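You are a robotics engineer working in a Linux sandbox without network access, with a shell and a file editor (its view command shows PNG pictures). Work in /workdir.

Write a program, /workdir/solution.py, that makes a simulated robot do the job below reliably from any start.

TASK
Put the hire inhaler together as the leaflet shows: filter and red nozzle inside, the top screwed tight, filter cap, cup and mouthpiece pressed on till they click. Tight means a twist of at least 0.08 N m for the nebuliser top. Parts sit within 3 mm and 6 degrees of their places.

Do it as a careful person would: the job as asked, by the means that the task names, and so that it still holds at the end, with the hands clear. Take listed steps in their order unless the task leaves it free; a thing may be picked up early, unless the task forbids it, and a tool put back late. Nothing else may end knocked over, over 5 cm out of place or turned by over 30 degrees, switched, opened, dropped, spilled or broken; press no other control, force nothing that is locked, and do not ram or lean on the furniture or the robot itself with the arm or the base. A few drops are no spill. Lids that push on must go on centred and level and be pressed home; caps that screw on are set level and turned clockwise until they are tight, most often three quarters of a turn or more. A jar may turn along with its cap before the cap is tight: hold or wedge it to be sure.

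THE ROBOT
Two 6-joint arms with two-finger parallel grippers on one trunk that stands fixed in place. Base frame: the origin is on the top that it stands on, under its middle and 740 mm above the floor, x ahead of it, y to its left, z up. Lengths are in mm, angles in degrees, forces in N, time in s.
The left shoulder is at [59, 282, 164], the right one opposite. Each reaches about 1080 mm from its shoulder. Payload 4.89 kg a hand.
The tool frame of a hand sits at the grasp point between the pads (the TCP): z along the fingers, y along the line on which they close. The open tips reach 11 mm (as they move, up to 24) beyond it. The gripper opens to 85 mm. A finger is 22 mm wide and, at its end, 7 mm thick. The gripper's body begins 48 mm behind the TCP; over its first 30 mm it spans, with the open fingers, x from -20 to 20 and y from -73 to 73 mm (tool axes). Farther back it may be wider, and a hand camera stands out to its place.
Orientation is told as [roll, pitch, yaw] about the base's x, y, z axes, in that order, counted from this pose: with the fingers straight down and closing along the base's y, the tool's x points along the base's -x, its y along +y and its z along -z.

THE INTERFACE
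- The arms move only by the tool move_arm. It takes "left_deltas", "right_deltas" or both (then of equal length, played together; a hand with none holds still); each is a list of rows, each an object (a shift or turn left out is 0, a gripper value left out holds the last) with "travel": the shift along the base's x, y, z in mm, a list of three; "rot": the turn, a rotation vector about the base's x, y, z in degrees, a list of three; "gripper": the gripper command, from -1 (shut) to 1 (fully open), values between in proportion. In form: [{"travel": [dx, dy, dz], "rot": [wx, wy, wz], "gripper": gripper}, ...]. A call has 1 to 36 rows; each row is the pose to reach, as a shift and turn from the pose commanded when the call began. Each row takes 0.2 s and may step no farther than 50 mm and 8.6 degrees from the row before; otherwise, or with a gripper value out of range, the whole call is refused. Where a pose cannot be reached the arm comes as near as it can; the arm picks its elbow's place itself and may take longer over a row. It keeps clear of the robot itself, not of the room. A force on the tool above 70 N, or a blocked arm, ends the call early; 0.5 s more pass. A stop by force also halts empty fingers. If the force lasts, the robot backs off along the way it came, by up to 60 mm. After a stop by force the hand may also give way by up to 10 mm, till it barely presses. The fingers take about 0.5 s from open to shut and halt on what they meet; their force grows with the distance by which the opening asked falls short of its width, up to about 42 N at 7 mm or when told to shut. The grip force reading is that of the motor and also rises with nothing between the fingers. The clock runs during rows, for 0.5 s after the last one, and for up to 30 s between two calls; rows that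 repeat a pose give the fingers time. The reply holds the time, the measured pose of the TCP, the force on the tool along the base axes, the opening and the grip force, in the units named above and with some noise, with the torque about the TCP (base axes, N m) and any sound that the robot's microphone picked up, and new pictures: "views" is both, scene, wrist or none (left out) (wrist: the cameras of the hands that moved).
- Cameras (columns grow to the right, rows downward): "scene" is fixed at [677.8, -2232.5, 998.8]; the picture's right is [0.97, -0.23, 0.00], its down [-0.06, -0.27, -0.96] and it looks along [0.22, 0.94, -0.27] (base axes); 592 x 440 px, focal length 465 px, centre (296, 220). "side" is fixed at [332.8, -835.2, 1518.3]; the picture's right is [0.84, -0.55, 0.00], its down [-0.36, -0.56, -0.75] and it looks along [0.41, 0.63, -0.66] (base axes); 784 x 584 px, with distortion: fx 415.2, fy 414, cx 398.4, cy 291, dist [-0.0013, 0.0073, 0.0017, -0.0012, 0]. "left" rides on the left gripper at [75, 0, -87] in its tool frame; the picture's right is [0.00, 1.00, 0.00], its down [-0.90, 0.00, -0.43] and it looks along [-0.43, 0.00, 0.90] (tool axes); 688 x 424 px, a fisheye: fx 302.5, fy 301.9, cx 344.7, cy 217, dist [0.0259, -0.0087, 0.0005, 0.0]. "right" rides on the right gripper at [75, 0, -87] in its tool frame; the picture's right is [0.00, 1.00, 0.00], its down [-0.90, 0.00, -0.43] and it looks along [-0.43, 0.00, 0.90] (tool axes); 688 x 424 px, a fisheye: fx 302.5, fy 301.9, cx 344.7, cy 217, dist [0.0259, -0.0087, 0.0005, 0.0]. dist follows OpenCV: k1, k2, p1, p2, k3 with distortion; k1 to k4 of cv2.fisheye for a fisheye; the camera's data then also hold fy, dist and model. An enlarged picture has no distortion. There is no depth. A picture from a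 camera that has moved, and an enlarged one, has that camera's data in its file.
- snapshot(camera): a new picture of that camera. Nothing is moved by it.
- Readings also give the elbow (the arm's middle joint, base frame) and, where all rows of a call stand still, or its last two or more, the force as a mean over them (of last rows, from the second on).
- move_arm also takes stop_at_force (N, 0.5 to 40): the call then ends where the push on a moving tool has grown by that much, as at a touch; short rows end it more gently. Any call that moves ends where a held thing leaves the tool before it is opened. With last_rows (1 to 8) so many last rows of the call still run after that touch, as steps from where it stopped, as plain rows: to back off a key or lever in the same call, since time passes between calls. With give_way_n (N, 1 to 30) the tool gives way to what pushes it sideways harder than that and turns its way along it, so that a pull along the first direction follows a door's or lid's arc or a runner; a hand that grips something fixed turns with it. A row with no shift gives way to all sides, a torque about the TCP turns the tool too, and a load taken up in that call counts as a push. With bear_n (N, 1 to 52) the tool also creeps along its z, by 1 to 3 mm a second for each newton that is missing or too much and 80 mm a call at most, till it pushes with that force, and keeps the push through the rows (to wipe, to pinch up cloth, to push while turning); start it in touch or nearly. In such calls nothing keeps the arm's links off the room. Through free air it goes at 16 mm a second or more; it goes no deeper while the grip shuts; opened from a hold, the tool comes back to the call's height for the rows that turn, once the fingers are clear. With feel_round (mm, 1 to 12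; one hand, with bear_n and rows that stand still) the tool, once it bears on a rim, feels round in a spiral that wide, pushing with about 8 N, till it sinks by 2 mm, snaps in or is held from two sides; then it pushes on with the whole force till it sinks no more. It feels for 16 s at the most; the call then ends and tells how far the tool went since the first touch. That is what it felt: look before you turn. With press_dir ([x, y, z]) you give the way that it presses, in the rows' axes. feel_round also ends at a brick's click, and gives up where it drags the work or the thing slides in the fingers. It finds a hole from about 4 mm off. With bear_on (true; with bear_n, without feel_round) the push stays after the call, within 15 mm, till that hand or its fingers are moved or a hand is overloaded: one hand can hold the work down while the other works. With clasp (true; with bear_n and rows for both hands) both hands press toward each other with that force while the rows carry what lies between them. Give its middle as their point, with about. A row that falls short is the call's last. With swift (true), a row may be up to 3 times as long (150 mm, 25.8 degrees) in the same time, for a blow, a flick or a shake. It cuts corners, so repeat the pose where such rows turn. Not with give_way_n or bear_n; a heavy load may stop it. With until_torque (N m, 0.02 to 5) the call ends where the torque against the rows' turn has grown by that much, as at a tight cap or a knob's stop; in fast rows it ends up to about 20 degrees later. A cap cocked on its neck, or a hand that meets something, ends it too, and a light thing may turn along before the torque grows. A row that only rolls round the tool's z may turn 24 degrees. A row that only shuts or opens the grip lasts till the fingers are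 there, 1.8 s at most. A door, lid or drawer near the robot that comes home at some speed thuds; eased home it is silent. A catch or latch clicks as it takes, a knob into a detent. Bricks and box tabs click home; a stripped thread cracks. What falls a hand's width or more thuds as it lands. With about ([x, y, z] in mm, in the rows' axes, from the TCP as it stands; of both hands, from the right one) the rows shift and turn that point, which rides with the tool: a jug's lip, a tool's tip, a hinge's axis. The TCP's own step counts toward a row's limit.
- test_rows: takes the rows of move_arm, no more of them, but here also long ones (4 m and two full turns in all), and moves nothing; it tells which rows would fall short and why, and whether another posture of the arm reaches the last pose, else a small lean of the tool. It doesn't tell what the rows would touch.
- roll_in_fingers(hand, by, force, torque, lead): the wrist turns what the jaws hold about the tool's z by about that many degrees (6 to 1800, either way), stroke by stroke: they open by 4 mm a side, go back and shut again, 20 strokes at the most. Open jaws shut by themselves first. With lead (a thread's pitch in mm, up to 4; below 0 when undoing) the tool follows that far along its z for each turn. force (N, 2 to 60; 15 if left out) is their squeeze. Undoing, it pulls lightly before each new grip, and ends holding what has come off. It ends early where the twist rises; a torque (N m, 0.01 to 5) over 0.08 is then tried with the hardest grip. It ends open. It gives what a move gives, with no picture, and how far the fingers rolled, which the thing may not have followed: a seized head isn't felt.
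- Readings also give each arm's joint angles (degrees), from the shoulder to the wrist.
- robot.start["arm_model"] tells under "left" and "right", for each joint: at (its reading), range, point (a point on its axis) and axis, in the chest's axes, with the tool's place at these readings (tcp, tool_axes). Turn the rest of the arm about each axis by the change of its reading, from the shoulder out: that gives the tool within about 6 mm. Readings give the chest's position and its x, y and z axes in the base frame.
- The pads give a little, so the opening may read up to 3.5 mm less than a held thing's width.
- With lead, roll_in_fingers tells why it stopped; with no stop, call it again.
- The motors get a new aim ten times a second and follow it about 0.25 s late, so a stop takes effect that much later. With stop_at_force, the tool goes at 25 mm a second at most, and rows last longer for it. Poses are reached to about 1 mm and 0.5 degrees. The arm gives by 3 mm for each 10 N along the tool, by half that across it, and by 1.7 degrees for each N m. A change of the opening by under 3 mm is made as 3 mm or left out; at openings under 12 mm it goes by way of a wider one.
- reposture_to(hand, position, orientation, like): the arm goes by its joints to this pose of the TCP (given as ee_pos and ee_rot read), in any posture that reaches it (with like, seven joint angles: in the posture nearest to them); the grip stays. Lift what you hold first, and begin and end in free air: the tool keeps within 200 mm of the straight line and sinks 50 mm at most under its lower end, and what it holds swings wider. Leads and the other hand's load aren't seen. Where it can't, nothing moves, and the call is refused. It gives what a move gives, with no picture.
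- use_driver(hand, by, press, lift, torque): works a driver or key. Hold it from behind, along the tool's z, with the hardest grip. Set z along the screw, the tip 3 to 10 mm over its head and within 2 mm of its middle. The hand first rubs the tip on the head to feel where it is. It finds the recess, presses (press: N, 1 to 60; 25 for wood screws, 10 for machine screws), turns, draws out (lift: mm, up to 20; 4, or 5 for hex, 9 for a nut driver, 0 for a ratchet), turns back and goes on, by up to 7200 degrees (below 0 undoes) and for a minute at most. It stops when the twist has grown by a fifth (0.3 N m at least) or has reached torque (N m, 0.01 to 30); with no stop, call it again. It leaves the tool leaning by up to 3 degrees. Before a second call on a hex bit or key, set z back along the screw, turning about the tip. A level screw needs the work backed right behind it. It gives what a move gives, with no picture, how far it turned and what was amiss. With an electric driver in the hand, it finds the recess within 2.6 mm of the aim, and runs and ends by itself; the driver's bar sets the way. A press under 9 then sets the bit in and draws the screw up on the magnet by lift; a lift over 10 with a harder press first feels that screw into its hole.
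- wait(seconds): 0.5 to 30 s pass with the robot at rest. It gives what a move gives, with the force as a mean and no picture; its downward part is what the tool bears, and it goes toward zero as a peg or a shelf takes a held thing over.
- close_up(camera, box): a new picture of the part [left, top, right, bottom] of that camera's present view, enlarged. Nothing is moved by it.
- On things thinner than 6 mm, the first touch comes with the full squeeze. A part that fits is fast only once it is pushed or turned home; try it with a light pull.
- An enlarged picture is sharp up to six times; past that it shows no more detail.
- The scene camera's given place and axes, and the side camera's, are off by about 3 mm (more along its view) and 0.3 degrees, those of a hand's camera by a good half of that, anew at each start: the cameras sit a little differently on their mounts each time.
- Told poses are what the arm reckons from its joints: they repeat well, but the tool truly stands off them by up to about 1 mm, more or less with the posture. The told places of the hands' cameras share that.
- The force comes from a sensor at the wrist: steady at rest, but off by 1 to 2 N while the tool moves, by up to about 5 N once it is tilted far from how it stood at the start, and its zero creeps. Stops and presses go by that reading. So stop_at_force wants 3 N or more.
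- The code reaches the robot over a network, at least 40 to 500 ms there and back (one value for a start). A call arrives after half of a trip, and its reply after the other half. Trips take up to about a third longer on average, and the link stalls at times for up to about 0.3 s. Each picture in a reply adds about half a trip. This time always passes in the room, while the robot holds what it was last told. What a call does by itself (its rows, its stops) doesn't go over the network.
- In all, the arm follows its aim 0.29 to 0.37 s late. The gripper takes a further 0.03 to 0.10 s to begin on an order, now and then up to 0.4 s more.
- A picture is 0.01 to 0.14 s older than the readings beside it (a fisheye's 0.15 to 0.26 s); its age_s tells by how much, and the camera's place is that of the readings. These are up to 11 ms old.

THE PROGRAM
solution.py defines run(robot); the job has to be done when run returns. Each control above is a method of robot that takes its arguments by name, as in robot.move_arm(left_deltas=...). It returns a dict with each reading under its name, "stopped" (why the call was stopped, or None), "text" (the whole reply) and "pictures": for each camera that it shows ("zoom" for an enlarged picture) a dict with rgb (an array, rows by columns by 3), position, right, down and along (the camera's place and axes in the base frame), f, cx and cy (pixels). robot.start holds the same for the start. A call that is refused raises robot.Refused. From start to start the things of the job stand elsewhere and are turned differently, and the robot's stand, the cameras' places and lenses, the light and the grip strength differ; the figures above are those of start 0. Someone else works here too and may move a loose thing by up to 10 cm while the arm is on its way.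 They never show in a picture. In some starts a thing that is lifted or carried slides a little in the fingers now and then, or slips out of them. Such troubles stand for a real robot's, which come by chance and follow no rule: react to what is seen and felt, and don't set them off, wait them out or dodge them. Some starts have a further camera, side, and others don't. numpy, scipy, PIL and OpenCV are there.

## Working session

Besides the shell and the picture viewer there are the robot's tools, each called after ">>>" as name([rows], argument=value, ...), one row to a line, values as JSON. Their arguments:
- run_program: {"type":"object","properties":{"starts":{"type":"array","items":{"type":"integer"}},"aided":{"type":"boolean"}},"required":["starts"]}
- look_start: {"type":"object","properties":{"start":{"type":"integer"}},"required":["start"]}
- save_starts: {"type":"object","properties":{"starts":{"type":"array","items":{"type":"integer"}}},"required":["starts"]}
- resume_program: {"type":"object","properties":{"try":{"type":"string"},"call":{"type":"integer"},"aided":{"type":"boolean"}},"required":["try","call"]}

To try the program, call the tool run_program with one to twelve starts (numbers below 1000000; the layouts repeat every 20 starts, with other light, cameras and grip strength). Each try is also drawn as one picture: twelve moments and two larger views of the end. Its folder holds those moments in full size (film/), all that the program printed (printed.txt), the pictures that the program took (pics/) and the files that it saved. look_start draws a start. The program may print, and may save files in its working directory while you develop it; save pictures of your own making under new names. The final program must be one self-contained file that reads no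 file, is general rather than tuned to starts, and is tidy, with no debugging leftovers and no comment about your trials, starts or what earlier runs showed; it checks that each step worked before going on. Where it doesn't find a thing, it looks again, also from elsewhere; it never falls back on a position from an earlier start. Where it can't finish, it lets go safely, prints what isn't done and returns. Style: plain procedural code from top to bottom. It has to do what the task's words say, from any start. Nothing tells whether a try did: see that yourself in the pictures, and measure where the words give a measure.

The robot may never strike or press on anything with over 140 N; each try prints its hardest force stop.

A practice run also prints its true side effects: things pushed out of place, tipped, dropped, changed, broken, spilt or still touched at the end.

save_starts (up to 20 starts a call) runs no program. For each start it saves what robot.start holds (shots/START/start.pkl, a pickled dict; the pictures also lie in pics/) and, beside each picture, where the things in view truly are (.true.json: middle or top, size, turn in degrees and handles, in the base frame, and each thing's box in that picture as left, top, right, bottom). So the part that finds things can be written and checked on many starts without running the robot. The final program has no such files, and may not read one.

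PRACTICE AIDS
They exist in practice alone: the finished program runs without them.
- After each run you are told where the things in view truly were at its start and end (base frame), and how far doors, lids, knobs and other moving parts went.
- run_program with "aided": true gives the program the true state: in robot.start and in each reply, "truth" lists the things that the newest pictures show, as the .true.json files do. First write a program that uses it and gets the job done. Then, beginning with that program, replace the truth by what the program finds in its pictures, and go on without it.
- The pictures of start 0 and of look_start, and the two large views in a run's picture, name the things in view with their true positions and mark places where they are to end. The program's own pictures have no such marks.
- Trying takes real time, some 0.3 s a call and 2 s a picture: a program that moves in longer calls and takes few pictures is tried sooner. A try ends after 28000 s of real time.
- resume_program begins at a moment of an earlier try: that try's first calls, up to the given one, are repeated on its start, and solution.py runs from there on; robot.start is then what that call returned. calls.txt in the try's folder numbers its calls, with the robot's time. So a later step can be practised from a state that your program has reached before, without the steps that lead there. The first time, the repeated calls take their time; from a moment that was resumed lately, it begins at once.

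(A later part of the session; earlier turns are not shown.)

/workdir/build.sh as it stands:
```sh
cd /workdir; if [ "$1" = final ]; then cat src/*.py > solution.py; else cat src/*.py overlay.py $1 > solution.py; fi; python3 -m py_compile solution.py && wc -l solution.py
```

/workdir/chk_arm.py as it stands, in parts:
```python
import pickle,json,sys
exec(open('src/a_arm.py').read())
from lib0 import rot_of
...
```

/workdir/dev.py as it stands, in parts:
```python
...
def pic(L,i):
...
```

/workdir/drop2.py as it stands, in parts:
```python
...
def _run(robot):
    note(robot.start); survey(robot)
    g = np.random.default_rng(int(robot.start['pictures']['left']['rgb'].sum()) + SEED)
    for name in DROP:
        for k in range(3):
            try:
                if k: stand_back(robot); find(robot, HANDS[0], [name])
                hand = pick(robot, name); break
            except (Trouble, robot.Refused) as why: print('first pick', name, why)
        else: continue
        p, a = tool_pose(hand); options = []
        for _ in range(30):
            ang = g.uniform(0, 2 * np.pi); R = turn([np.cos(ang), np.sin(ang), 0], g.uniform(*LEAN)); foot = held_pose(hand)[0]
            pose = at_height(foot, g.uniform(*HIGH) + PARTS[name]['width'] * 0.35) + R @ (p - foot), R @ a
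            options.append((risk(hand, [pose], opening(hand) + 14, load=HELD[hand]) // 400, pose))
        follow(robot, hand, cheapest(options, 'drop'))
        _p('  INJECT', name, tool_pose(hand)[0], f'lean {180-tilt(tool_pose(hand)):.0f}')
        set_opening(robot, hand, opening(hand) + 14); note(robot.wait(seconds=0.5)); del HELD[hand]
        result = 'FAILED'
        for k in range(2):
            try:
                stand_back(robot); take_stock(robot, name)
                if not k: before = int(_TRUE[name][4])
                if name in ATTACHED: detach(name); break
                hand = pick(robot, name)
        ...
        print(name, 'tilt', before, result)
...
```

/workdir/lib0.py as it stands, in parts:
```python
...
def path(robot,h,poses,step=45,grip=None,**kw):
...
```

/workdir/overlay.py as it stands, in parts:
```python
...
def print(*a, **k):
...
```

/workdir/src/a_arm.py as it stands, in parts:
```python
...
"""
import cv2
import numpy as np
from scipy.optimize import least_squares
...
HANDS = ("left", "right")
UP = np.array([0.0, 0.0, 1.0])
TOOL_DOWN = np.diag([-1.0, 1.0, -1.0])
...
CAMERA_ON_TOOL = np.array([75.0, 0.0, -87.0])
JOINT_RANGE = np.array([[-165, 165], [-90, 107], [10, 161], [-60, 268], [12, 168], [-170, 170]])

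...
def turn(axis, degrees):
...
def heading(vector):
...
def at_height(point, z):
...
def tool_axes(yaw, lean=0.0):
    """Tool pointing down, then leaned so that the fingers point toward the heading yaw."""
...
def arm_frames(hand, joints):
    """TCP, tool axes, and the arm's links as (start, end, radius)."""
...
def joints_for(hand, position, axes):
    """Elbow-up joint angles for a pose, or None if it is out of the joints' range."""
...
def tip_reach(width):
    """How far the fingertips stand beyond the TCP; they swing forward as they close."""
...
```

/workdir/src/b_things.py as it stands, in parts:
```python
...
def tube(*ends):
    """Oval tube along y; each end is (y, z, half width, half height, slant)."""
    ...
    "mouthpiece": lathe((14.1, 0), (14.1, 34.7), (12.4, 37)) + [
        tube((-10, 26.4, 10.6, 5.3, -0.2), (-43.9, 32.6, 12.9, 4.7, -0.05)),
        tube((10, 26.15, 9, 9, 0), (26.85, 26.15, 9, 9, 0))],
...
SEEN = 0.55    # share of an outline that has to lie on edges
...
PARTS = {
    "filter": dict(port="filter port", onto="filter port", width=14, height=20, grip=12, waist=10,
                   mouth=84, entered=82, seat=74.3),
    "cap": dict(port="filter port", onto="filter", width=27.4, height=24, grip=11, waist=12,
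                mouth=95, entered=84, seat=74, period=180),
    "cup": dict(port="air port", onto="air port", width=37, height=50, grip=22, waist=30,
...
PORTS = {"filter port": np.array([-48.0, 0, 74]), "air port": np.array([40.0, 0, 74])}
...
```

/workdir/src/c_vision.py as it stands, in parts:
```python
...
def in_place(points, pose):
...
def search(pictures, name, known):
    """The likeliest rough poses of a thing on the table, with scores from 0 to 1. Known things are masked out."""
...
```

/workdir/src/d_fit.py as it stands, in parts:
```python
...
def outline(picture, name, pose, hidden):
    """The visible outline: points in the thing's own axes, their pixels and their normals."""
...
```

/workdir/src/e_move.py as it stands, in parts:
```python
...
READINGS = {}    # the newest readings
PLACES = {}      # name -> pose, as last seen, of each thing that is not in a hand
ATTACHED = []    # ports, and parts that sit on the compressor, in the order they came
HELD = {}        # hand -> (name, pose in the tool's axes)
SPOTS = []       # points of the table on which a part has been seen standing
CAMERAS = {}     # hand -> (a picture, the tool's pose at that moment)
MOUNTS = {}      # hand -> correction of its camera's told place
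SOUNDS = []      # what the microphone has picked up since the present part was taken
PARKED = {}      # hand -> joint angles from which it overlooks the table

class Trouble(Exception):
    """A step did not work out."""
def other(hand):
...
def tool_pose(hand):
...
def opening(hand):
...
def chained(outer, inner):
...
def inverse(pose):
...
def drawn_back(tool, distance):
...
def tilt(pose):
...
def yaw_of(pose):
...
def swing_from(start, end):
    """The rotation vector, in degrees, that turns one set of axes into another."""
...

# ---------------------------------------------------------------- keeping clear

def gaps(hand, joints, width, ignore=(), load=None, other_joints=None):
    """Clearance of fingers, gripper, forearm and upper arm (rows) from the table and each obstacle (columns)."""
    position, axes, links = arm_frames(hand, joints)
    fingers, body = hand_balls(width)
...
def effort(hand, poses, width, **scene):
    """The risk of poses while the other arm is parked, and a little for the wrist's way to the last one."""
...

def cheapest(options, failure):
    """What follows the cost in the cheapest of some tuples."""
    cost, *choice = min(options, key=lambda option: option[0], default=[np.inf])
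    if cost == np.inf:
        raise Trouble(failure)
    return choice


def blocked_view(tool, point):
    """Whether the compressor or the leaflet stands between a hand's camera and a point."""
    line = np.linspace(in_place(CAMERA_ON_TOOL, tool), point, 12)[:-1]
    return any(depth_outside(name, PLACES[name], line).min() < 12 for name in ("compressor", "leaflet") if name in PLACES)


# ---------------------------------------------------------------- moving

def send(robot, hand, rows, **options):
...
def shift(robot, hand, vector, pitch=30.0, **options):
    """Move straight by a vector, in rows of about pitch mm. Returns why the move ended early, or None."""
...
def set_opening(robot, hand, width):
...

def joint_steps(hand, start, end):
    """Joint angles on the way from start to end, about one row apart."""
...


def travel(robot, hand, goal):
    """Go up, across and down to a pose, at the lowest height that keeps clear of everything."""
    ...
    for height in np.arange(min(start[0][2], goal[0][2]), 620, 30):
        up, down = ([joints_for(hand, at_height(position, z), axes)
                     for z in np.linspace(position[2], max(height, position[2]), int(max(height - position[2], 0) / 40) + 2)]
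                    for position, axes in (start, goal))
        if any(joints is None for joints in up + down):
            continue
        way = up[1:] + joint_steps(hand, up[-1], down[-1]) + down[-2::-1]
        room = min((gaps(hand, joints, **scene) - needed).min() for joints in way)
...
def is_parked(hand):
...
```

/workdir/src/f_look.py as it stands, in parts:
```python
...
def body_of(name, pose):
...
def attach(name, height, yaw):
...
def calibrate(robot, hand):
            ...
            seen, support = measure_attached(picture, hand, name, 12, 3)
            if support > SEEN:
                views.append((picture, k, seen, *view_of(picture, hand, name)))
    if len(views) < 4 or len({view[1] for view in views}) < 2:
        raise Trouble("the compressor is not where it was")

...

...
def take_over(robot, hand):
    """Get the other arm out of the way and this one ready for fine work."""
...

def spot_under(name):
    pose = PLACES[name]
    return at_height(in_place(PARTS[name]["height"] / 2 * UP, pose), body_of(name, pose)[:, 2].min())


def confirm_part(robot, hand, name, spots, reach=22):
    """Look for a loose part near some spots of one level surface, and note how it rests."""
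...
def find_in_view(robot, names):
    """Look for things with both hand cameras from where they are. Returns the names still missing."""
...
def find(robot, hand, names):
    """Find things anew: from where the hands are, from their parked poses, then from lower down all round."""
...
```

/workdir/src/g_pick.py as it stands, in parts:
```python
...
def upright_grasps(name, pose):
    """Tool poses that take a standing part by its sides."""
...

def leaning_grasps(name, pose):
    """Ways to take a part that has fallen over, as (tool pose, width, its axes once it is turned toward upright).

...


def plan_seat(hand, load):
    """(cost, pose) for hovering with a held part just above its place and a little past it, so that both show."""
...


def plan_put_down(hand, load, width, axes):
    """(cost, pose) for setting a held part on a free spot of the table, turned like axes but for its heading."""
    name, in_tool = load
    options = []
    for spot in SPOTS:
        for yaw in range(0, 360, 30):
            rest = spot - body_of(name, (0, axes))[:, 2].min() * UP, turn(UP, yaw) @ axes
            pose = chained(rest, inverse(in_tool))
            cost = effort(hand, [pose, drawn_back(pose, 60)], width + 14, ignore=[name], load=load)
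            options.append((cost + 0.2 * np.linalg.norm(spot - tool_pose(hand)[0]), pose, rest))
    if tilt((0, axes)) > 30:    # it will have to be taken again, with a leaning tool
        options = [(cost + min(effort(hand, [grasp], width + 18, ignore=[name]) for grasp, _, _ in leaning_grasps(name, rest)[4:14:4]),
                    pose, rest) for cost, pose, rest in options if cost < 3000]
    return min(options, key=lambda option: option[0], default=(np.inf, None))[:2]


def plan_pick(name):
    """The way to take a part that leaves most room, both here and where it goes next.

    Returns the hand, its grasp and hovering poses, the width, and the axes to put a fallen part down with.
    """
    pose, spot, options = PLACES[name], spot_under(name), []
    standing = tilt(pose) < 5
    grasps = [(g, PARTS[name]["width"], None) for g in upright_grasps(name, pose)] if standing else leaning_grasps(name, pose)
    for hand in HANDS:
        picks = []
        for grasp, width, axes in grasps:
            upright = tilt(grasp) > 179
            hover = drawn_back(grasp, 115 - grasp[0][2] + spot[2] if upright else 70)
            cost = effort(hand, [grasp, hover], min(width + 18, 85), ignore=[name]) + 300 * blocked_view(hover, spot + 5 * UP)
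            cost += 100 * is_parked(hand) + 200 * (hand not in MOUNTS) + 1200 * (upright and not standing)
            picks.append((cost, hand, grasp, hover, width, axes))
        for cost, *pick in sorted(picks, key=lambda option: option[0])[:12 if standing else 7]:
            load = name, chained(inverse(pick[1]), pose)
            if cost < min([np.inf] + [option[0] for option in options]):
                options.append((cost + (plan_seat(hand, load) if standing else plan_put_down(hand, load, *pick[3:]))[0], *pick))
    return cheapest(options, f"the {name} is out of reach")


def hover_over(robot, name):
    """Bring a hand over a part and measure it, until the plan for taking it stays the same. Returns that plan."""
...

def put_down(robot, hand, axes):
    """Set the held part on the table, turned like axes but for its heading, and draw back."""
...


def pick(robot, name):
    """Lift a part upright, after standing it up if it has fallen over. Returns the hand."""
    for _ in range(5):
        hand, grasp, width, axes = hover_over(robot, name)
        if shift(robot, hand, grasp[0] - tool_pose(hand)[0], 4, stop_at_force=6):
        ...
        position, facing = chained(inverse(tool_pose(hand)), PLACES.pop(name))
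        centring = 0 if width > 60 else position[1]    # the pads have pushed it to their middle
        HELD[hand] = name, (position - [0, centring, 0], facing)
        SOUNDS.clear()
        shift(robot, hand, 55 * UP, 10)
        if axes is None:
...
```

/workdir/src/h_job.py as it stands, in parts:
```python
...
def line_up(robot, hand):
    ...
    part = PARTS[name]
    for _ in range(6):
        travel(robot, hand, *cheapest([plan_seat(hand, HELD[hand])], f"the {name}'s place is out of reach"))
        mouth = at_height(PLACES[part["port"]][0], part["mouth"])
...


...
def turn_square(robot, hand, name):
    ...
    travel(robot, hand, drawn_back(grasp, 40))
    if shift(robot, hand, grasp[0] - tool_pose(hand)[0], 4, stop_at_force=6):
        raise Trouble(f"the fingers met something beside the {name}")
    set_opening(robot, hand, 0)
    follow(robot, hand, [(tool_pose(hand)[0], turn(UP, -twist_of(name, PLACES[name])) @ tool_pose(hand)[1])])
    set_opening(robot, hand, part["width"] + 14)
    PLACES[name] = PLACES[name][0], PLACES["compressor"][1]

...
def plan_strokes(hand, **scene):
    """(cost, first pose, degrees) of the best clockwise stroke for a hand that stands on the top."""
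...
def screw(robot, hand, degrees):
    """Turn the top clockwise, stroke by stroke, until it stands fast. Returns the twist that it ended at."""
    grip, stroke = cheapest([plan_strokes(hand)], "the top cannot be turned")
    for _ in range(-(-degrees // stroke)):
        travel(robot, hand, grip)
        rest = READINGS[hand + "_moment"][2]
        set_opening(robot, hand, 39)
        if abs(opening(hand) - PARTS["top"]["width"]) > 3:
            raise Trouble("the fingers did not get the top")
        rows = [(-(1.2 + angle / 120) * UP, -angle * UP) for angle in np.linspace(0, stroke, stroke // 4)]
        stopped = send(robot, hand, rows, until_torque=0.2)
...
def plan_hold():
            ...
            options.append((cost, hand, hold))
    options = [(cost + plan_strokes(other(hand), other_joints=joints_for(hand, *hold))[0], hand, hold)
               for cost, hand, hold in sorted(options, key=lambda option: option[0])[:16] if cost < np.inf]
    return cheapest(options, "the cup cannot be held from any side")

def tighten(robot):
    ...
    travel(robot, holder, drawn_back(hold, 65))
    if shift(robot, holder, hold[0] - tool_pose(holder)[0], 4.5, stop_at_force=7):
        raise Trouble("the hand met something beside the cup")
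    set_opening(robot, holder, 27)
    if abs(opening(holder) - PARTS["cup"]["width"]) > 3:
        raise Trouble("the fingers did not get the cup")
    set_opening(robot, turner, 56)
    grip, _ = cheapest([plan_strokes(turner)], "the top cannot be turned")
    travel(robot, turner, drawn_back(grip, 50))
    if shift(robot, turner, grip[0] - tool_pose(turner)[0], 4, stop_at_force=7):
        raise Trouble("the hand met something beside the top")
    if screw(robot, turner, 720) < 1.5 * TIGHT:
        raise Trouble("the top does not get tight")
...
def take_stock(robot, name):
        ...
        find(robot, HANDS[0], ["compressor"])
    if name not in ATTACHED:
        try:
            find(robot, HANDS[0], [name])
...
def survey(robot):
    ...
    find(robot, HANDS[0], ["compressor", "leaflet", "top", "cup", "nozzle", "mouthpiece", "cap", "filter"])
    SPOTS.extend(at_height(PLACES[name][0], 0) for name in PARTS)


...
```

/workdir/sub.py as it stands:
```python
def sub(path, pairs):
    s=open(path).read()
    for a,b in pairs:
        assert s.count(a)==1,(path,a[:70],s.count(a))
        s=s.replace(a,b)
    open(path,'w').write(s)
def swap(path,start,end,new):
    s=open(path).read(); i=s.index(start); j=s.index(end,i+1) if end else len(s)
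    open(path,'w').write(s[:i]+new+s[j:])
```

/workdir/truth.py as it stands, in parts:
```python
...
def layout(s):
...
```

View /tmp/m.png

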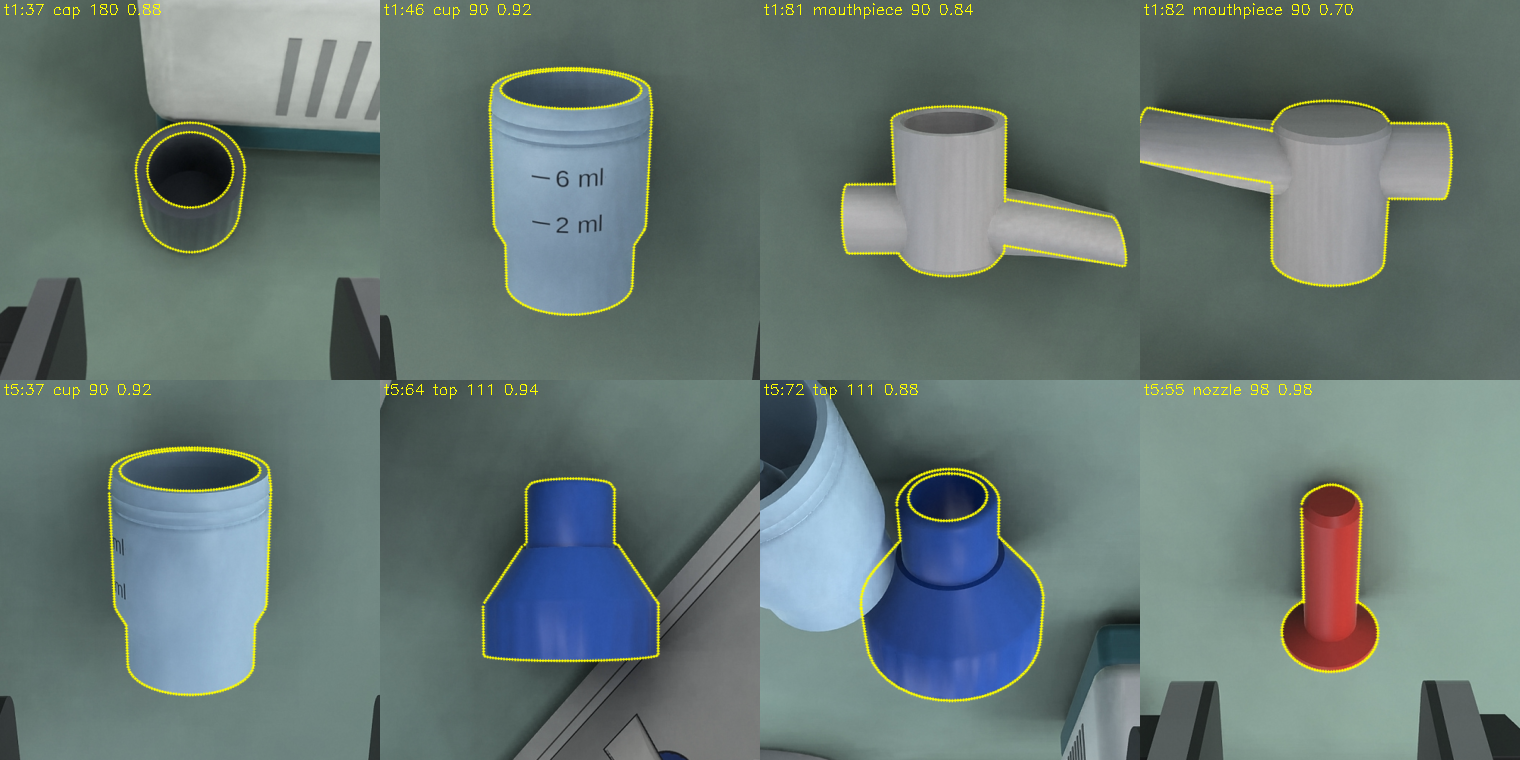

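```bash
cd /workdir && cp -r src src_023 && python3 - <<'EOF'
from sub import *
sub('src/a_arm.py',[("[10, 161]","[10, 157.5]")])
sub('src/b_things.py',[("tube((-10, 26.4, 10.6, 5.3, -0.2)","tube((-10, 26.4, 10.6, 9.3, -0.2)")])
sub('src/e_move.py',[
("PARKED = {} ","TRIED = []       # (hand, tool pose) of grasps that have not got the present part\nPARKED = {} "),
("""def cheapest(options, failure):
    \"\"\"What follows the cost in the cheapest of some tuples.\"\"\"
    cost, *choice = min(options, key=lambda option: option[0], default=[np.inf])
    if cost == np.inf:
        raise Trouble(failure)
    return choice
""","""def cheapest(options, failure):
    \"\"\"What follows the cost in the cheapest of some tuples.\"\"\"
    cost, *choice = min(options, key=lambda option: option[0], default=[np.inf])
    if cost > MOST_RISK:
        raise Trouble(failure)
    return choice


def with_sequel(options, sequel, count):
    \"\"\"The cheapest few options, each with the cost of what has to follow it added.\"\"\"
    totals = []
    for cost, *choice in sorted(options, key=lambda option: option[0])[:count]:
        if cost < min([MOST_RISK] + [total[0] for total in totals]):
            totals.append((cost + sequel(*choice), *choice))
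    return totals
"""),
("""# ---------------------------------------------------------------- keeping clear
""","""# ---------------------------------------------------------------- keeping clear

MOST_RISK = 9000    # beyond this cost, a pose runs into something

"""),
("""        up, down = ([joints_for(hand, at_height(position, z), axes)
                     for z in np.linspace(position[2], max(height, position[2]), int(max(height - position[2], 0) / 40) + 2)]
                    for position, axes in (start, goal))
        if any(joints is None for joints in up + down):
            continue
        way = up[1:]""","""        up, down = [first] + ascent(hand, start, height), [last] + ascent(hand, goal, height)
        way = up[1:]"""),
("""def travel(robot, hand, goal):""","""def ascent(hand, pose, height):
    \"\"\"Joint angles on the way straight up from a pose to a height, as far as the arm reaches.\"\"\"
    heights = np.linspace(pose[0][2], height, max(int(np.ceil((height - pose[0][2]) / 40)), 0) + 1)[1:]
    steps = [joints_for(hand, at_height(pose[0], z), pose[1]) for z in heights]
    return list(takewhile(lambda joints: joints is not None, steps))


def travel(robot, hand, goal):"""),
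("""def joint_steps(hand, start, end):""","""def approach(robot, hand, grasp, name):
    \"\"\"Move straight to a grasp, feeling for anything in the way.\"\"\"
    stopped = shift(robot, hand, grasp[0] - tool_pose(hand)[0], 4, stop_at_force=7)
    if stopped or np.linalg.norm(grasp[0] - tool_pose(hand)[0]) > 3:
        raise Trouble(f"the fingers did not get round the {name}")


def grip(robot, hand, name, width, squeeze=85):
    \"\"\"Close the fingers to less than a part's width, and check that they have it.\"\"\"
    set_opening(robot, hand, width - squeeze)
    if abs(opening(hand) - width) > 3:
        raise Trouble(f"the fingers did not get the {name}")


def joint_steps(hand, start, end):"""),
])
sub('src/a_arm.py',[("import cv2\n","from itertools import takewhile\n\nimport cv2\n")])
sub('src/f_look.py',[
("""    if support > SEEN:
        PLACES[name] = pose
    return support > SEEN
""","""    if support < SEEN + 0.1 or outline(picture, name, pose, hidden)[3] < 0.55:
        return False
    if name == "filter" and name in PLACES and pose[1][:, 2] @ PLACES[name][1][:, 2] < -0.5:    # its ends look alike
        pose = chained(pose, (PARTS[name]["height"] * UP, TOOL_DOWN))
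    PLACES[name] = pose
    return True
"""),
("""def spot_under(name):
    pose = PLACES[name]
    return at_height(in_place(PARTS[name]["height"] / 2 * UP, pose), body_of(name, pose)[:, 2].min())
""","""def spot_under(name, pose):
    return at_height(in_place(PARTS[name]["height"] / 2 * UP, pose), body_of(name, pose)[:, 2].min())
""")])
swap('src/g_pick.py','def leaning_grasps','def plan_seat','''def waist_grasp(name, pose, way, lean, swing=0.0, aside=0.0):
    """A tool pose that takes a part at its waist, and the width between the pads.

    The fingers' corners stay off the table, also once the part has been swung about the pads' axis.
    """
    body, axes = body_of(name, pose), tool_axes(way, lean)
    across, along = axes[:, 1], axes[:, 2]
    sideways = body @ across
    width = np.ptp(sideways) if name == "mouthpiece" or abs(across @ pose[1][:, 2]) > 0.5 else PARTS[name]["width"]
    tip = in_place(PARTS[name]["waist"] * UP, pose) + 8 * along + aside * axes[:, 0]
    tip += across * ((sideways.min() + sideways.max()) / 2 - tip @ across)
    for normal in (UP, turn(across, -swing) @ UP):
        corner = tip @ normal - 11 * np.linalg.norm(np.cross(along, normal))
        tip += normal * max(0, (body @ normal).min() + 2 - corner)
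    return (tip - tip_reach(width) * along, axes), width


def useful_grasps(name, pose):
    """Grasps that take a standing part to its place, or swing a fallen one toward upright.

    Each is (tool pose, width, the axes to put the part down with).
    """
    if tilt(pose) < 5:
        return [(grasp, PARTS[name]["width"], None) for grasp in upright_grasps(name, pose)]
    angle, ways = min(tilt(pose), 92), [heading(pose[1][:, 2])]
    if tilt(pose) > 170:
        ways = yaw_of(pose) + 90 + np.arange(0, 360, 180 if name == "mouthpiece" else 30)
    return [(*waist_grasp(name, pose, way + flip, share * swing, swing), turn(turn(UP, way)[:, 1], -angle) @ pose[1])
            for way in ways for flip, swing in ((0, -angle), (180, angle))
            for share in (0.33, 0.39, 0.45, 0.5, 0.55, 0.61, 0.67)]


def carrying_grasps(name, pose):
    """Grasps that only carry a part, as it rests, to where there is more room."""
    on_end = abs(pose[1][2, 2]) > 0.99
    first, step = heading(pose[1][:, 0 if on_end else 2]), 15 if on_end and name != "mouthpiece" else 90
    return [(*waist_grasp(name, pose, first + way, lean, aside=aside), pose[1])
            for way in range(0, 360, step) for lean in range(-36, 37, 18) for aside in (-6, 0, 6)]


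''')
swap('src/g_pick.py','def plan_put_down','def put_down','''def plan_put_down(hand, load, width, axes):
    """(cost, pose) for setting a held part on a free spot of the table, turned like axes but for its heading."""
    name, in_tool = load
    options = []
    for spot in SPOTS:
        for yaw in range(0, 360, 30):
            rest = spot - body_of(name, (0, axes))[:, 2].min() * UP, turn(UP, yaw) @ axes
            pose = chained(rest, inverse(in_tool))
            cost = effort(hand, [pose, drawn_back(pose, 60)], width + 14, ignore=[name], load=load)
            options.append((cost + 0.2 * np.linalg.norm(spot - tool_pose(hand)[0]), pose, rest))

    def retaking(_, rest):
        grasps = useful_grasps(name, rest)
        return min(effort(hand, [grasp], w + 18, ignore=[name]) for grasp, w, _ in grasps[::len(grasps) // 5 + 1])

    return min(with_sequel(options, retaking, 40), key=lambda option: option[0], default=(np.inf, None))[:2]


def plan_pick(name, tried):
    """The way to take a part that leaves most room, both here and where it goes next.

    Returns the hand, its grasp and hovering poses, the width, and the axes to put the part down with, if any.
    """
    pose, options = PLACES[name], []
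    spot = spot_under(name, pose)

    def rated(hand, grasp, width, axes):
        hover = drawn_back(grasp, 115 - grasp[0][2] + spot[2] if tilt(grasp) > 179 else 70)
        cost = effort(hand, [grasp, hover], min(width + 18, 85), ignore=[name])
        cost += 600 * blocked_view(hover, spot + 5 * UP) + 100 * is_parked(hand) + 200 * (hand not in MOUNTS)
        cost += 600 * sum(h == hand and is_near(earlier, grasp) for h, earlier in tried)
        return cost, hand, grasp, hover, width, axes

    def next_step(hand, grasp, _, width, axes):
        load = name, chained(inverse(grasp), pose)
        return (plan_seat(hand, load) if axes is None else plan_put_down(hand, load, width, axes))[0]

    for grasps, detour in ((useful_grasps, 0), (carrying_grasps, 2000)):
        if min([np.inf] + [option[0] for option in options]) > detour:
            for hand in HANDS:
                picks = with_sequel([rated(hand, *grasp) for grasp in grasps(name, pose)], next_step, 5 if detour else 12)
                options += [(cost + detour, *pick) for cost, *pick in picks]
    return cheapest(options, f"the {name} is out of reach")


def hover_over(robot, name):
    """Bring a hand over a part and measure it, until the plan for taking it stays the same. Returns that plan."""
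    tried, seen_by = list(TRIED), None
    for _ in range(7):
        hand, grasp, hover, width, axes = plan_pick(name, tried)
        TRIED[:] = tried + [(hand, grasp)]
        settled = seen_by == hand and is_near(tool_pose(hand), hover)
        take_over(robot, hand)
        set_opening(robot, hand, width + 18)
        travel(robot, hand, hover)
        if settled:
            return hand, grasp, width, axes
        seen_by = hand if confirm_part(robot, hand, name, [spot_under(name, PLACES[name])], 14) else None
        if not seen_by:
            find(robot, hand, [name])
    raise Trouble(f"the {name} could not be measured")


''')
sub('src/g_pick.py',[
("""        if shift(robot, hand, grasp[0] - tool_pose(hand)[0], 4, stop_at_force=6):
            raise Trouble(f"the fingers met something beside the {name}")
        set_opening(robot, hand, 0)
        if abs(opening(hand) - width) > 3:
            raise Trouble(f"the fingers did not get the {name}")
""","""        approach(robot, hand, grasp, name)
        grip(robot, hand, name, width)
"""),
("""        centring = 0 if width > 60 else position[1]    # the pads have pushed it to their middle
        HELD[hand] = name, (position - [0, centring, 0], facing)
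        SOUNDS.clear()
""","""        sideways = body_of(name, (position, facing))[:, 1]    # the pads have pushed it to their middle
        HELD[hand] = name, (position - [0, (sideways.min() + sideways.max()) / 2, 0], facing)
        SOUNDS.clear()
        TRIED.clear()
"""),
("for _ in range(5):\n        hand, grasp","for _ in range(6):\n        hand, grasp"),
])
sub('src/e_move.py',[("""# ---------------------------------------------------------------- keeping clear
""","""def is_near(one, two):
    return np.linalg.norm(one[0] - two[0]) < 20 and np.linalg.norm(swing_from(one[1], two[1])) < 21


# ---------------------------------------------------------------- keeping clear
""")])
sub('src/h_job.py',[
("""    if shift(robot, hand, grasp[0] - tool_pose(hand)[0], 4, stop_at_force=6):
        raise Trouble(f"the fingers met something beside the {name}")
    set_opening(robot, hand, 0)
""","""    approach(robot, hand, grasp, name)
    grip(robot, hand, name, part["width"])
"""),
("""    grip, stroke = cheapest([plan_strokes(hand)], "the top cannot be turned")
    for _ in range(-(-degrees // stroke)):
        travel(robot, hand, grip)
        rest = READINGS[hand + "_moment"][2]
        set_opening(robot, hand, 39)
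        if abs(opening(hand) - PARTS["top"]["width"]) > 3:
            raise Trouble("the fingers did not get the top")
""","""    grasp, stroke = cheapest([plan_strokes(hand)], "the top cannot be turned")
    for _ in range(-(-degrees // stroke)):
        travel(robot, hand, grasp)
        rest = READINGS[hand + "_moment"][2]
        grip(robot, hand, "top", PARTS["top"]["width"], 4.7)
"""),
("""    options = [(cost + plan_strokes(other(hand), other_joints=joints_for(hand, *hold))[0], hand, hold)
               for cost, hand, hold in sorted(options, key=lambda option: option[0])[:16] if cost < np.inf]
""","""    options = with_sequel(options, lambda h, pose: plan_strokes(other(h), other_joints=joints_for(h, *pose))[0], 16)
"""),
("""    if shift(robot, holder, hold[0] - tool_pose(holder)[0], 4.5, stop_at_force=7):
        raise Trouble("the hand met something beside the cup")
    set_opening(robot, holder, 27)
    if abs(opening(holder) - PARTS["cup"]["width"]) > 3:
        raise Trouble("the fingers did not get the cup")
    set_opening(robot, turner, 56)
    grip, _ = cheapest([plan_strokes(turner)], "the top cannot be turned")
    travel(robot, turner, drawn_back(grip, 50))
    if shift(robot, turner, grip[0] - tool_pose(turner)[0], 4, stop_at_force=7):
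        raise Trouble("the hand met something beside the top")
""","""    approach(robot, holder, hold, "cup")
    grip(robot, holder, "cup", PARTS["cup"]["width"], 10)
    set_opening(robot, turner, 56)
    grasp, _ = cheapest([plan_strokes(turner)], "the top cannot be turned")
    travel(robot, turner, drawn_back(grasp, 50))
    approach(robot, turner, grasp, "top")
"""),
("""    if name not in ATTACHED:
        try:""","""    find_in_view(robot, [n for n in ("leaflet", *PARTS) if n not in (name, *ATTACHED)])
    if name not in ATTACHED:
        try:"""),
("""    SPOTS.extend(at_height(PLACES[name][0], 0) for name in PARTS)
""","""    spots = [at_height(PLACES[name][0], 0) for name in PARTS]
    for spot in spots + [(one + two) / 2 for one in spots for two in spots]:
        if all(np.linalg.norm(spot - earlier) > 35 for earlier in SPOTS):
            SPOTS.append(spot)
"""),
])
sub('src/e_move.py',[("# points of the table on which a part has been seen standing","# points of the table on and between which parts have been seen standing")])
EOF
cat truth.py; cat > t_plan.py <<'EOF'
import dev
from dev import *
_c=cheapest; costs=[]
def ch(o,f): costs.append(min([x[0] for x in o]+[np.inf])); return _c(o,f)
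dev.cheapest=ch
def setup(run):
    L=load(run); i=max(k for k,q in enumerate(L) if 'filter' not in pickle.loads(q['state'])['PLACES'] and k<14 and not pickle.loads(q['state'])['HELD'])+1
    p=pic(L,i); SPOTS.clear()
    spots=[at_height(PLACES[name][0],0) for name in PARTS]
    for spot in spots + [(one + two) / 2 for one in spots for two in spots]:
        if all(np.linalg.norm(spot - earlier) > 35 for earlier in SPOTS): SPOTS.append(spot)
    for h in HANDS: READINGS[h+'_joint angles']=list(np.insert(PARKED[h],2,0)); P,A,_=arm_frames(h,PARKED[h]); READINGS[h+'_ee_pos']=P; READINGS[h+'_ee_rot']=Rotation.from_matrix(A@TOOL_DOWN).as_euler('xyz',degrees=True)
RUNS={}
for r in sorted(glob.glob('runs/01[6789]_*')+glob.glob('runs/02[13]_*')):
    if os.path.exists(r+'/log.pkl'): RUNS[int(r.split('start')[1])]=r[5:]
if __name__=='__main__':
  for s in sorted(RUNS):
    setup(RUNS[s]); out=[]; t=time.time()
    for n in PARTS:
        try: r=plan_pick(n,[]); out.append(f"{n} {r[0][0]}{'' if r[4] is None else ' CARRY'} {costs[-1]:.0f} e{joints_for(r[0],*r[1])[2]:.0f}")
        except Trouble: out.append(f'{n} NONE')
        del PLACES[n]
    print(s,len(SPOTS),' | '.join(out),f'{time.time()-t:.1f}s')
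EOF
python3 t_plan.py
```

```text
import json,glob,numpy as np
NAMES={'inhaler compressor':'compressor','air filter':'filter','nozzle insert':'nozzle','filter cap':'cap','medicine cup':'cup','nebuliser top':'top','mouthpiece':'mouthpiece','leaflet':'leaflet'}
def base_of(t):
    n=NAMES[t['name']]; y=np.radians(t['yaw']); p=np.array(t['centre'],float); p[2]=0
    if n=='mouthpiece': p+=8.5*np.array([-np.sin(y),np.cos(y),0])
    return p,t['yaw']
def layout(s):
    th={}
    for f in glob.glob(f'/workdir/shots/{s%20}/pics/*.true.json'):
        for t in json.load(open(f))['things']:
            if t['name'] in NAMES and t['centre'][0]<700: th[NAMES[t['name']]]=base_of(t)
    if s%20==11: th['leaflet']=(np.array([407.,129,0]),-92)
    return th
0 19 filter l 447 e103 | cap r 1289 e133 | cup r 301 e104 | nozzle l 302 e113 | top r 346 e83 | mouthpiece r 334 e49 3.1sTraceback (most recent call last):
  File "/workdir/t_plan.py", line 18, in <module>
    setup(RUNS[s]); out=[]; t=time.time()
    ~~~~~^^^^^^^^^
  File "/workdir/t_plan.py", line 9, in setup
    spots=[at_height(PLACES[name][0],0) for name in PARTS]
                     ~~~~~~^^^^^^
KeyError: 'filter'
```

```bash
cd /workdir && cat > t_plan.py <<'EOF'
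import dev
from dev import *
_c=cheapest; costs=[]
def ch(o,f): costs.append(min([x[0] for x in o]+[np.inf])); return _c(o,f)
dev.cheapest=ch
L0=load('019_start12')
def setup(s):
    pic(L0,12); PLACES.clear(); SPOTS.clear(); HELD.clear(); MOUNTS.clear(); ATTACHED[:]=list(PORTS)
    for n,(p,y) in layout(s).items(): PLACES[n]=p,turn(UP,y)
    for n,o in PORTS.items(): PLACES[n]=in_place(o,PLACES['compressor']),PLACES['compressor'][1]
    spots=[at_height(PLACES[name][0],0) for name in PARTS]
    for spot in spots + [(one + two) / 2 for one in spots for two in spots]:
        if all(np.linalg.norm(spot - earlier) > 35 for earlier in SPOTS): SPOTS.append(spot)
    for h in HANDS: READINGS[h+'_width']=85; READINGS[h+'_joint angles']=list(np.insert(PARKED[h],2,0)); P,A,_=arm_frames(h,PARKED[h]); READINGS[h+'_ee_pos']=P; READINGS[h+'_ee_rot']=Rotation.from_matrix(A@TOOL_DOWN).as_euler('xyz',degrees=True)
def show(n):
    try: r=plan_pick(n,[]); return f"{n[:3]} {r[0][0]}{'' if r[4] is None else ' C'} {costs[-1]:.0f} e{joints_for(r[0],*r[1])[2]:.0f}"
    except Trouble: return f'{n} NONE'
if __name__=='__main__':
  for s in range(20):
    setup(s); out=[]; t=time.time()
    for n in PARTS:
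        out.append(show(n)); attach(n,PARTS[n]['seat'],yaw_of(PLACES['compressor']))
    print(s,len(SPOTS),' | '.join(out),f'{time.time()-t:.0f}s')
EOF
python3 t_plan.py
```

```text
0 19 fil l 446 e104 | cap r 1215 e133 | cup r 302 e104 | noz r 301 e149 | top r 346 e82 | mou r 319 e48 3s
1 12 fil r 561 e138 | cap r 649 e133 | cup r 301 e82 | noz l 301 e117 | top r 320 e81 | mou r 315 e57 3s
2 15 fil r 455 e141 | cap l 461 e126 | cup r 302 e100 | noz r 302 e133 | top r 302 e72 | mou r 323 e83 3s
3 18 fil r 935 e124 | cap l 542 e131 | cup r 302 e95 | noz l 302 e101 | top r 338 e79 | mou r 323 e51 2s
4 16 fil r 445 e131 | cap r 476 e142 | cup r 302 e95 | noz r 302 e137 | top r 301 e76 | mou r 313 e79 3s
5 19 fil l 452 e100 | cap l 459 e96 | cup l 416 e148 | noz l 302 e87 | top l 600 e141 | mou l C 2762 e144 5s
6 13 fil l 533 e117 | cap r 460 e141 | cup r 307 e77 | noz l 306 e121 | top r 340 e80 | mou r 312 e84 3s
7 16 fil r 447 e142 | cap r 473 e137 | cup r 333 e99 | noz l 302 e102 | top r 301 e75 | mou r 319 e70 3s
8 15 fil l 515 e113 | cap l 535 e122 | cup r 301 e80 | noz r 301 e145 | top r 319 e85 | mou r 304 e69 3s
9 19 fil l 467 e103 | cap r 605 e129 | cup r 423 e98 | noz r 378 e139 | top r 302 e81 | mou r 317 e43 3s
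10 18 fil l 445 e87 | cap l 465 e88 | cup l 412 e144 | noz r 300 e113 | top l 372 e148 | mou l C 2749 e151 6s
11 19 fil l 472 e150 | cap r 788 e115 | cup r 338 e149 | noz l 439 e156 | top r 309 e147 | mou r 417 e154 2s
12 15 fil r 446 e135 | cap r 470 e142 | cup r 396 e93 | noz r 362 e133 | top r 320 e100 | mou r 317 e86 4s
13 19 fil r 813 e129 | cap l 494 e126 | cup r 302 e82 | noz r 301 e144 | top r 390 e80 | mou r 308 e59 3s
14 16 fil l 806 e106 | cap l 460 e83 | cup r 302 e108 | noz r 301 e134 | top r 454 e127 | mou l 464 e157 3s
15 16 fil l 450 e107 | cap l 478 e85 | cup l 320 e147 | noz l 301 e88 | top l 1079 e145 | mou l 440 e155 2s
16 18 fil l 453 e94 | cap l 470 e87 | cup l 314 e150 | noz l 302 e100 | top r 343 e120 | mou l 461 e157 3s
17 19 fil r 447 e146 | cap l 470 e119 | cup r 321 e81 | noz r 305 e144 | top l 485 e127 | mou r 313 e56 3s
18 18 fil r 671 e127 | cap r 1131 e133 | cup r 302 e90 | noz r 305 e150 | top r 302 e74 | mou r 318 e82 2s
19 19 fil r 824 e138 | cap l 460 e107 | cup r 314 e92 | noz r 396 e128 | top l 301 e131 | mou r 304 e61 2s
```

```bash
cd /workdir && grep "taking mouthpiece" runs/023_start5/log.txt runs/019_start1[0456]/log.txt runs/017_start5/log.txt | cut -c1-140; grep "took mouthp" runs/019_start1[0456]/log.txt | cut -c1-140; cat runs/023_start*/moves.txt | python3 -c "
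import sys,re
for l in sys.stdin:
    m=re.search(r'J \[(.*?)\]',l); j=eval(m.group(1))
    if j[3]>155 and ' 0.1 F' in l: print(l[:l.index(' w ')], j, 'SHORT' if 'out of reach' in l else '')
" | head -20
```

```text
runs/023_start5/log.txt:[385  875s] taking mouthpiece left yaw 237 lean 0 w 28.0 [ 88.1 198.4  36.4]
runs/019_start10/log.txt:[238  462s] took mouthpiece left yaw 229 lean 0 w 27.5
runs/019_start15/log.txt:[242  510s] took mouthpiece left yaw 256 lean 0 w 28.0
runs/019_start16/log.txt:[288  548s] took mouthpiece left yaw 253 lean 0 w 28.0
273 right [244.6, -180.1, 76.0] [0.4, 46.0, -71.6] (-15.3, -23.7, 0.0, 155.2, 102.0, 52.9, 46.4) 
321 right [231.2, -141.0, 41.2] [-0.1, -36.3, 108.0] (2.4, -13.9, 0.0, 158.9, 133.9, 55.3, -109.0) 
183 left [186.5, 231.0, 51.0] [-0.3, 0.1, -111.0] (20.3, -33.9, 0.0, 158.6, 124.5, 90.1, -90.7) SHORT
213 left [189.3, 230.4, 49.5] [0.2, -0.1, -110.6] (19.9, -33.3, 0.0, 158.9, 125.7, 89.9, -90.6) SHORT
309 left [120.4, 59.9, 64.3] [-23.4, -14.6, -6.8] (55.2, -5.1, 0.0, 159.4, 181.2, 84.8, 46.6) 
310 left [109.6, 84.9, 117.8] [-23.4, -14.6, -6.8] (53.6, -27.9, 0.0, 157.9, 156.7, 84.1, 45.2) 
390 left [83.1, 204.5, 98.9] [9.5, -2.8, -123.4] (44.5, -57.3, 0.0, 158.1, 110.6, 89.1, -78.6) 
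395 left [83.1, 204.5, 98.9] [9.5, -2.8, -123.4] (44.5, -57.3, 0.0, 158.1, 110.6, 89.1, -78.6) 
396 left [82.2, 204.9, 101.9] [9.5, -2.8, -123.4] (44.6, -57.7, 0.0, 157.7, 109.9, 89.2, -78.4) SHORTgrep: runs/017_start5/log.txt: No such file or directory
```

```bash
cd /workdir && awk '$1>=385 && $1<=397' runs/023_start5/moves.txt | sed 's/ F \[[^]]*\]//; s/\(left\|right\) joints allow.*//' | cut -c1-290
```

```text
385 left [88.2, 198.0, 114.6] [0.1, -0.2, -123.1] w 46.2 0.0 J [45.8, -44.5, 0.0, 150.9, 106.6, 89.8, -77.3] None | 
386 left [88.0, 198.1, 55.2] [0.1, -0.2, -123.1] w 46.2 0.0 J [45.7, -36.9, 0.0, 158.8, 122.0, 89.9, -77.4] None | left hand out of reach, approached as far as the arm can: row 17 (row 17: the arm would meet the robot's body; short by 6.0 mm and 0.0 degrees) / 
387 left [88.0, 198.1, 55.2] [0.1, -0.2, -123.1] w 26.6 46.6 J [45.7, -36.9, 0.0, 158.7, 122.0, 89.8, -77.4] None | 
388 left [87.8, 198.4, 110.3] [0.1, -0.2, -123.1] w 26.6 46.5 J [45.7, -44.3, 0.0, 151.5, 107.4, 89.8, -77.4] None | 
389 left [83.1, 204.5, 98.8] [9.5, -2.8, -123.3] w 26.6 46.3 J [44.5, -57.3, 0.0, 158.1, 110.6, 89.2, -78.6] None | left hand out of reach, approached as far as the arm can: row 2 (row 2: the arm would meet the robot's body; short by 6.0 mm and 5.0 degrees) / 
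390 left [83.1, 204.5, 98.9] [9.5, -2.8, -123.4] w 41.1 0.1 J [44.5, -57.3, 0.0, 158.1, 110.6, 89.1, -78.6] None | 
393 right [176.0, -221.9, 607.7] [2.2, -3.3, 73.4] w 85.1 0.1 J [18.6, -25.0, 0.0, 65.1, 40.2, 86.0, -54.9] None | 
395 left [83.1, 204.5, 98.9] [9.5, -2.8, -123.4] w 41.1 0.1 J [44.5, -57.3, 0.0, 158.1, 110.6, 89.1, -78.6] None | 
396 left [82.2, 204.9, 101.9] [9.5, -2.8, -123.4] w 41.1 0.1 J [44.6, -57.7, 0.0, 157.7, 109.9, 89.2, -78.4] None | left hand out of reach, approached as far as the arm can: row 1 (row 1: the arm would meet the robot's body; short by 9.0 mm and 0.0 degrees) / 
397 left [213.1, 245.5, 607.7] [-1.0, -4.5, -83.3] w 41.1 0.0 J [7.3, -24.9, 0.0, 65.1, 40.3, 85.4, -75.9] None | 
```

```bash
cd /workdir && sed -i 's|options.append((risk(hand, \[pose\], opening(hand) + 14, load=HELD\[hand\]) // 400, pose))|options.append((min(risk(hand, [pose], opening(hand) + 14, load=HELD[hand]), 1e8) // 400, pose))|; s|        print(name, .tilt., before, result)|        print(name, "tilt", before, result)\n        if result == "FAILED": stand_back(robot)|' drop2.py && sed -i "s/^_wrap('cheapest'.*/_wrap('cheapest', lambda r, options, failure: _p(f\"   plan {min(o[0] for o in options):.0f}\", failure[:30]))/" overlay.py && sh build.sh drop2.py && python3 -m pyflakes solution.py 2>/dev/null | head
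```

```text
1567 solution.py
```

>>> run_program(starts=[5,10,2,14], aided=true)

```text
start 5: the program ran to its end; ended at 2804 s after 820 calls; force stops 0; side effects: none; picture: runs/024_start5/film.png
truly, at the start (base frame, mm): inhaler compressor middle [289.0, -9.0, 43.0], turned 146.0 degrees; air filter middle [480.0, -46.0, 10.0], turned 164.0 degrees; nozzle insert middle [396.0, -180.0, 23.0], turned 166.0 degrees; filter cap middle [306.0, -183.0, 12.0], turned 141.0 degrees; medicine cup middle [241.0, 153.0, 25.0], turned 146.0 degrees; nebuliser top middle [125.0, 49.0, 21.0], turned 111.0 degrees; mouthpiece middle [92.0, 205.0, 19.0], turned 147.0 degrees; leaflet middle [163.0, -243.0, 133.0], turned 135.0 degrees
truly, at the end (base frame, mm): inhaler compressor middle [289.0, -9.0, 43.0], turned 146.0 degrees; nozzle insert middle [396.0, -177.0, 23.0], turned -64.0 degrees; filter cap middle [306.0, -180.0, 12.0], turned 120.0 degrees; medicine cup middle [438.0, -110.0, 25.0], turned 69.0 degrees; nebuliser top middle [182.0, 98.0, 21.0], turned 165.0 degrees; mouthpiece middle [114.0, 153.0, 17.0], turned 172.0 degrees
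filter tilt 90 ok
cap tilt 0 ok
cup tilt 90 ok
nozzle tilt 97 ok
top tilt 0 ok
    mouthpiece the mouthpiece could not be measured
    mouthpiece the mouthpiece could not be measured
mouthpiece tilt 42 FAILED
| 2803s cpu 2040

start 10: the program ran to its end; ended at 1029 s after 480 calls; force stops 0; side effects: none; picture: runs/024_start10/film.png
truly, at the start (base frame, mm): inhaler compressor middle [246.0, -15.0, 43.0], turned 128.0 degrees; air filter middle [442.0, -158.0, 10.0], turned 174.0 degrees; nozzle insert middle [505.0, -98.0, 23.0], turned 124.0 degrees; filter cap middle [373.0, -194.0, 12.0], turned 163.0 degrees; medicine cup middle [259.0, 135.0, 25.0], turned 146.0 degrees; nebuliser top middle [158.0, 103.0, 21.0], turned 108.0 degrees; mouthpiece middle [81.0, 194.0, 19.0], turned 138.0 degrees; leaflet middle [206.0, -226.0, 133.0], turned 129.0 degrees
truly, at the end (base frame, mm): inhaler compressor middle [246.0, -15.0, 43.0], turned 128.0 degrees; air filter middle [441.0, -161.0, 10.0], turned 172.0 degrees; nozzle insert middle [472.0, -131.0, 23.0], turned 123.0 degrees; filter cap middle [371.0, -195.0, 12.0], turned 180.0 degrees; medicine cup middle [383.0, 17.0, 25.0], turned -104.0 degrees; nebuliser top middle [161.0, 105.0, 21.0], turned 108.0 degrees; mouthpiece middle [512.0, -98.0, 19.0], turned 112.0 degrees
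filter tilt 0 ok
cap tilt 0 ok
cup tilt 90 ok
nozzle tilt 97 ok
top tilt 0 ok
mouthpiece tilt 92 ok
| 1029s cpu 286

start 2: the program ran to its end; ended at 1304 s after 608 calls; force stops 0; side effects: ih cup on the floor; picture: runs/024_start2/film.png
truly, at the start (base frame, mm): inhaler compressor middle [312.0, 50.0, 43.0], turned 65.0 degrees; air filter middle [327.0, -158.0, 10.0], turned 55.0 degrees; nozzle insert middle [346.0, -114.0, 23.0], turned 53.0 degrees; filter cap middle [148.0, -47.0, 12.0], turned 32.0 degrees; medicine cup middle [507.0, 20.0, 25.0], turned 43.0 degrees; nebuliser top middle [389.0, 271.0, 21.0], turned 80.0 degrees; mouthpiece middle [474.0, 170.0, 19.0], turned 101.0 degrees; leaflet middle [157.0, 247.0, 133.0], turned 50.0 degrees
truly, at the end (base frame, mm): inhaler compressor middle [312.0, 50.0, 43.0], turned 65.0 degrees; nozzle insert middle [344.0, -113.0, 23.0], turned 53.0 degrees; filter cap middle [235.0, -101.0, 12.0], turned -90.0 degrees; medicine cup middle [1050.0, -694.0, -715.0], turned 96.0 degrees; nebuliser top middle [387.0, 272.0, 21.0], turned 78.0 degrees; mouthpiece middle [510.0, 29.0, 19.0], turned 149.0 degrees
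filter tilt 90 ok
cap tilt 0 ok
cup tilt 94 FAILED
nozzle tilt 0 ok
top tilt 0 ok
mouthpiece tilt 92 ok
| 1304s cpu 517

start 14: the program ran to its end; ended at 1285 s after 622 calls; force stops 0; side effects: none; picture: runs/024_start14/film.png
truly, at the start (base frame, mm): inhaler compressor middle [309.0, -28.0, 43.0], turned 145.0 degrees; air filter middle [471.0, -11.0, 10.0], turned 102.0 degrees; nozzle insert middle [403.0, -192.0, 23.0], turned 151.0 degrees; filter cap middle [363.0, -229.0, 12.0], turned 132.0 degrees; medicine cup middle [193.0, 148.0, 25.0], turned 114.0 degrees; nebuliser top middle [131.0, 47.0, 21.0], turned 158.0 degrees; mouthpiece middle [81.0, 169.0, 19.0], turned 169.0 degrees
truly, at the end (base frame, mm): inhaler compressor middle [309.0, -28.0, 43.0], turned 145.0 degrees; air filter middle [162.0, 96.0, 10.0], turned 13.0 degrees; nozzle insert middle [402.0, -193.0, 23.0], turned -23.0 degrees; filter cap middle [362.0, -230.0, 12.0], turned 150.0 degrees; medicine cup middle [194.0, 146.0, 25.0], turned -100.0 degrees; nebuliser top middle [163.0, 96.0, 21.0], turned 31.0 degrees; mouthpiece middle [479.0, 8.0, 14.0], turned 64.0 degrees
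    filter the fingers did not get the filter
filter tilt 0 ok
cap tilt 0 ok
cup tilt 90 ok
nozzle tilt 97 ok
top tilt 0 ok
    mouthpiece there is no clear way
    mouthpiece there is no clear way
mouthpiece tilt 92 FAILED
| 1285s cpu 386
```

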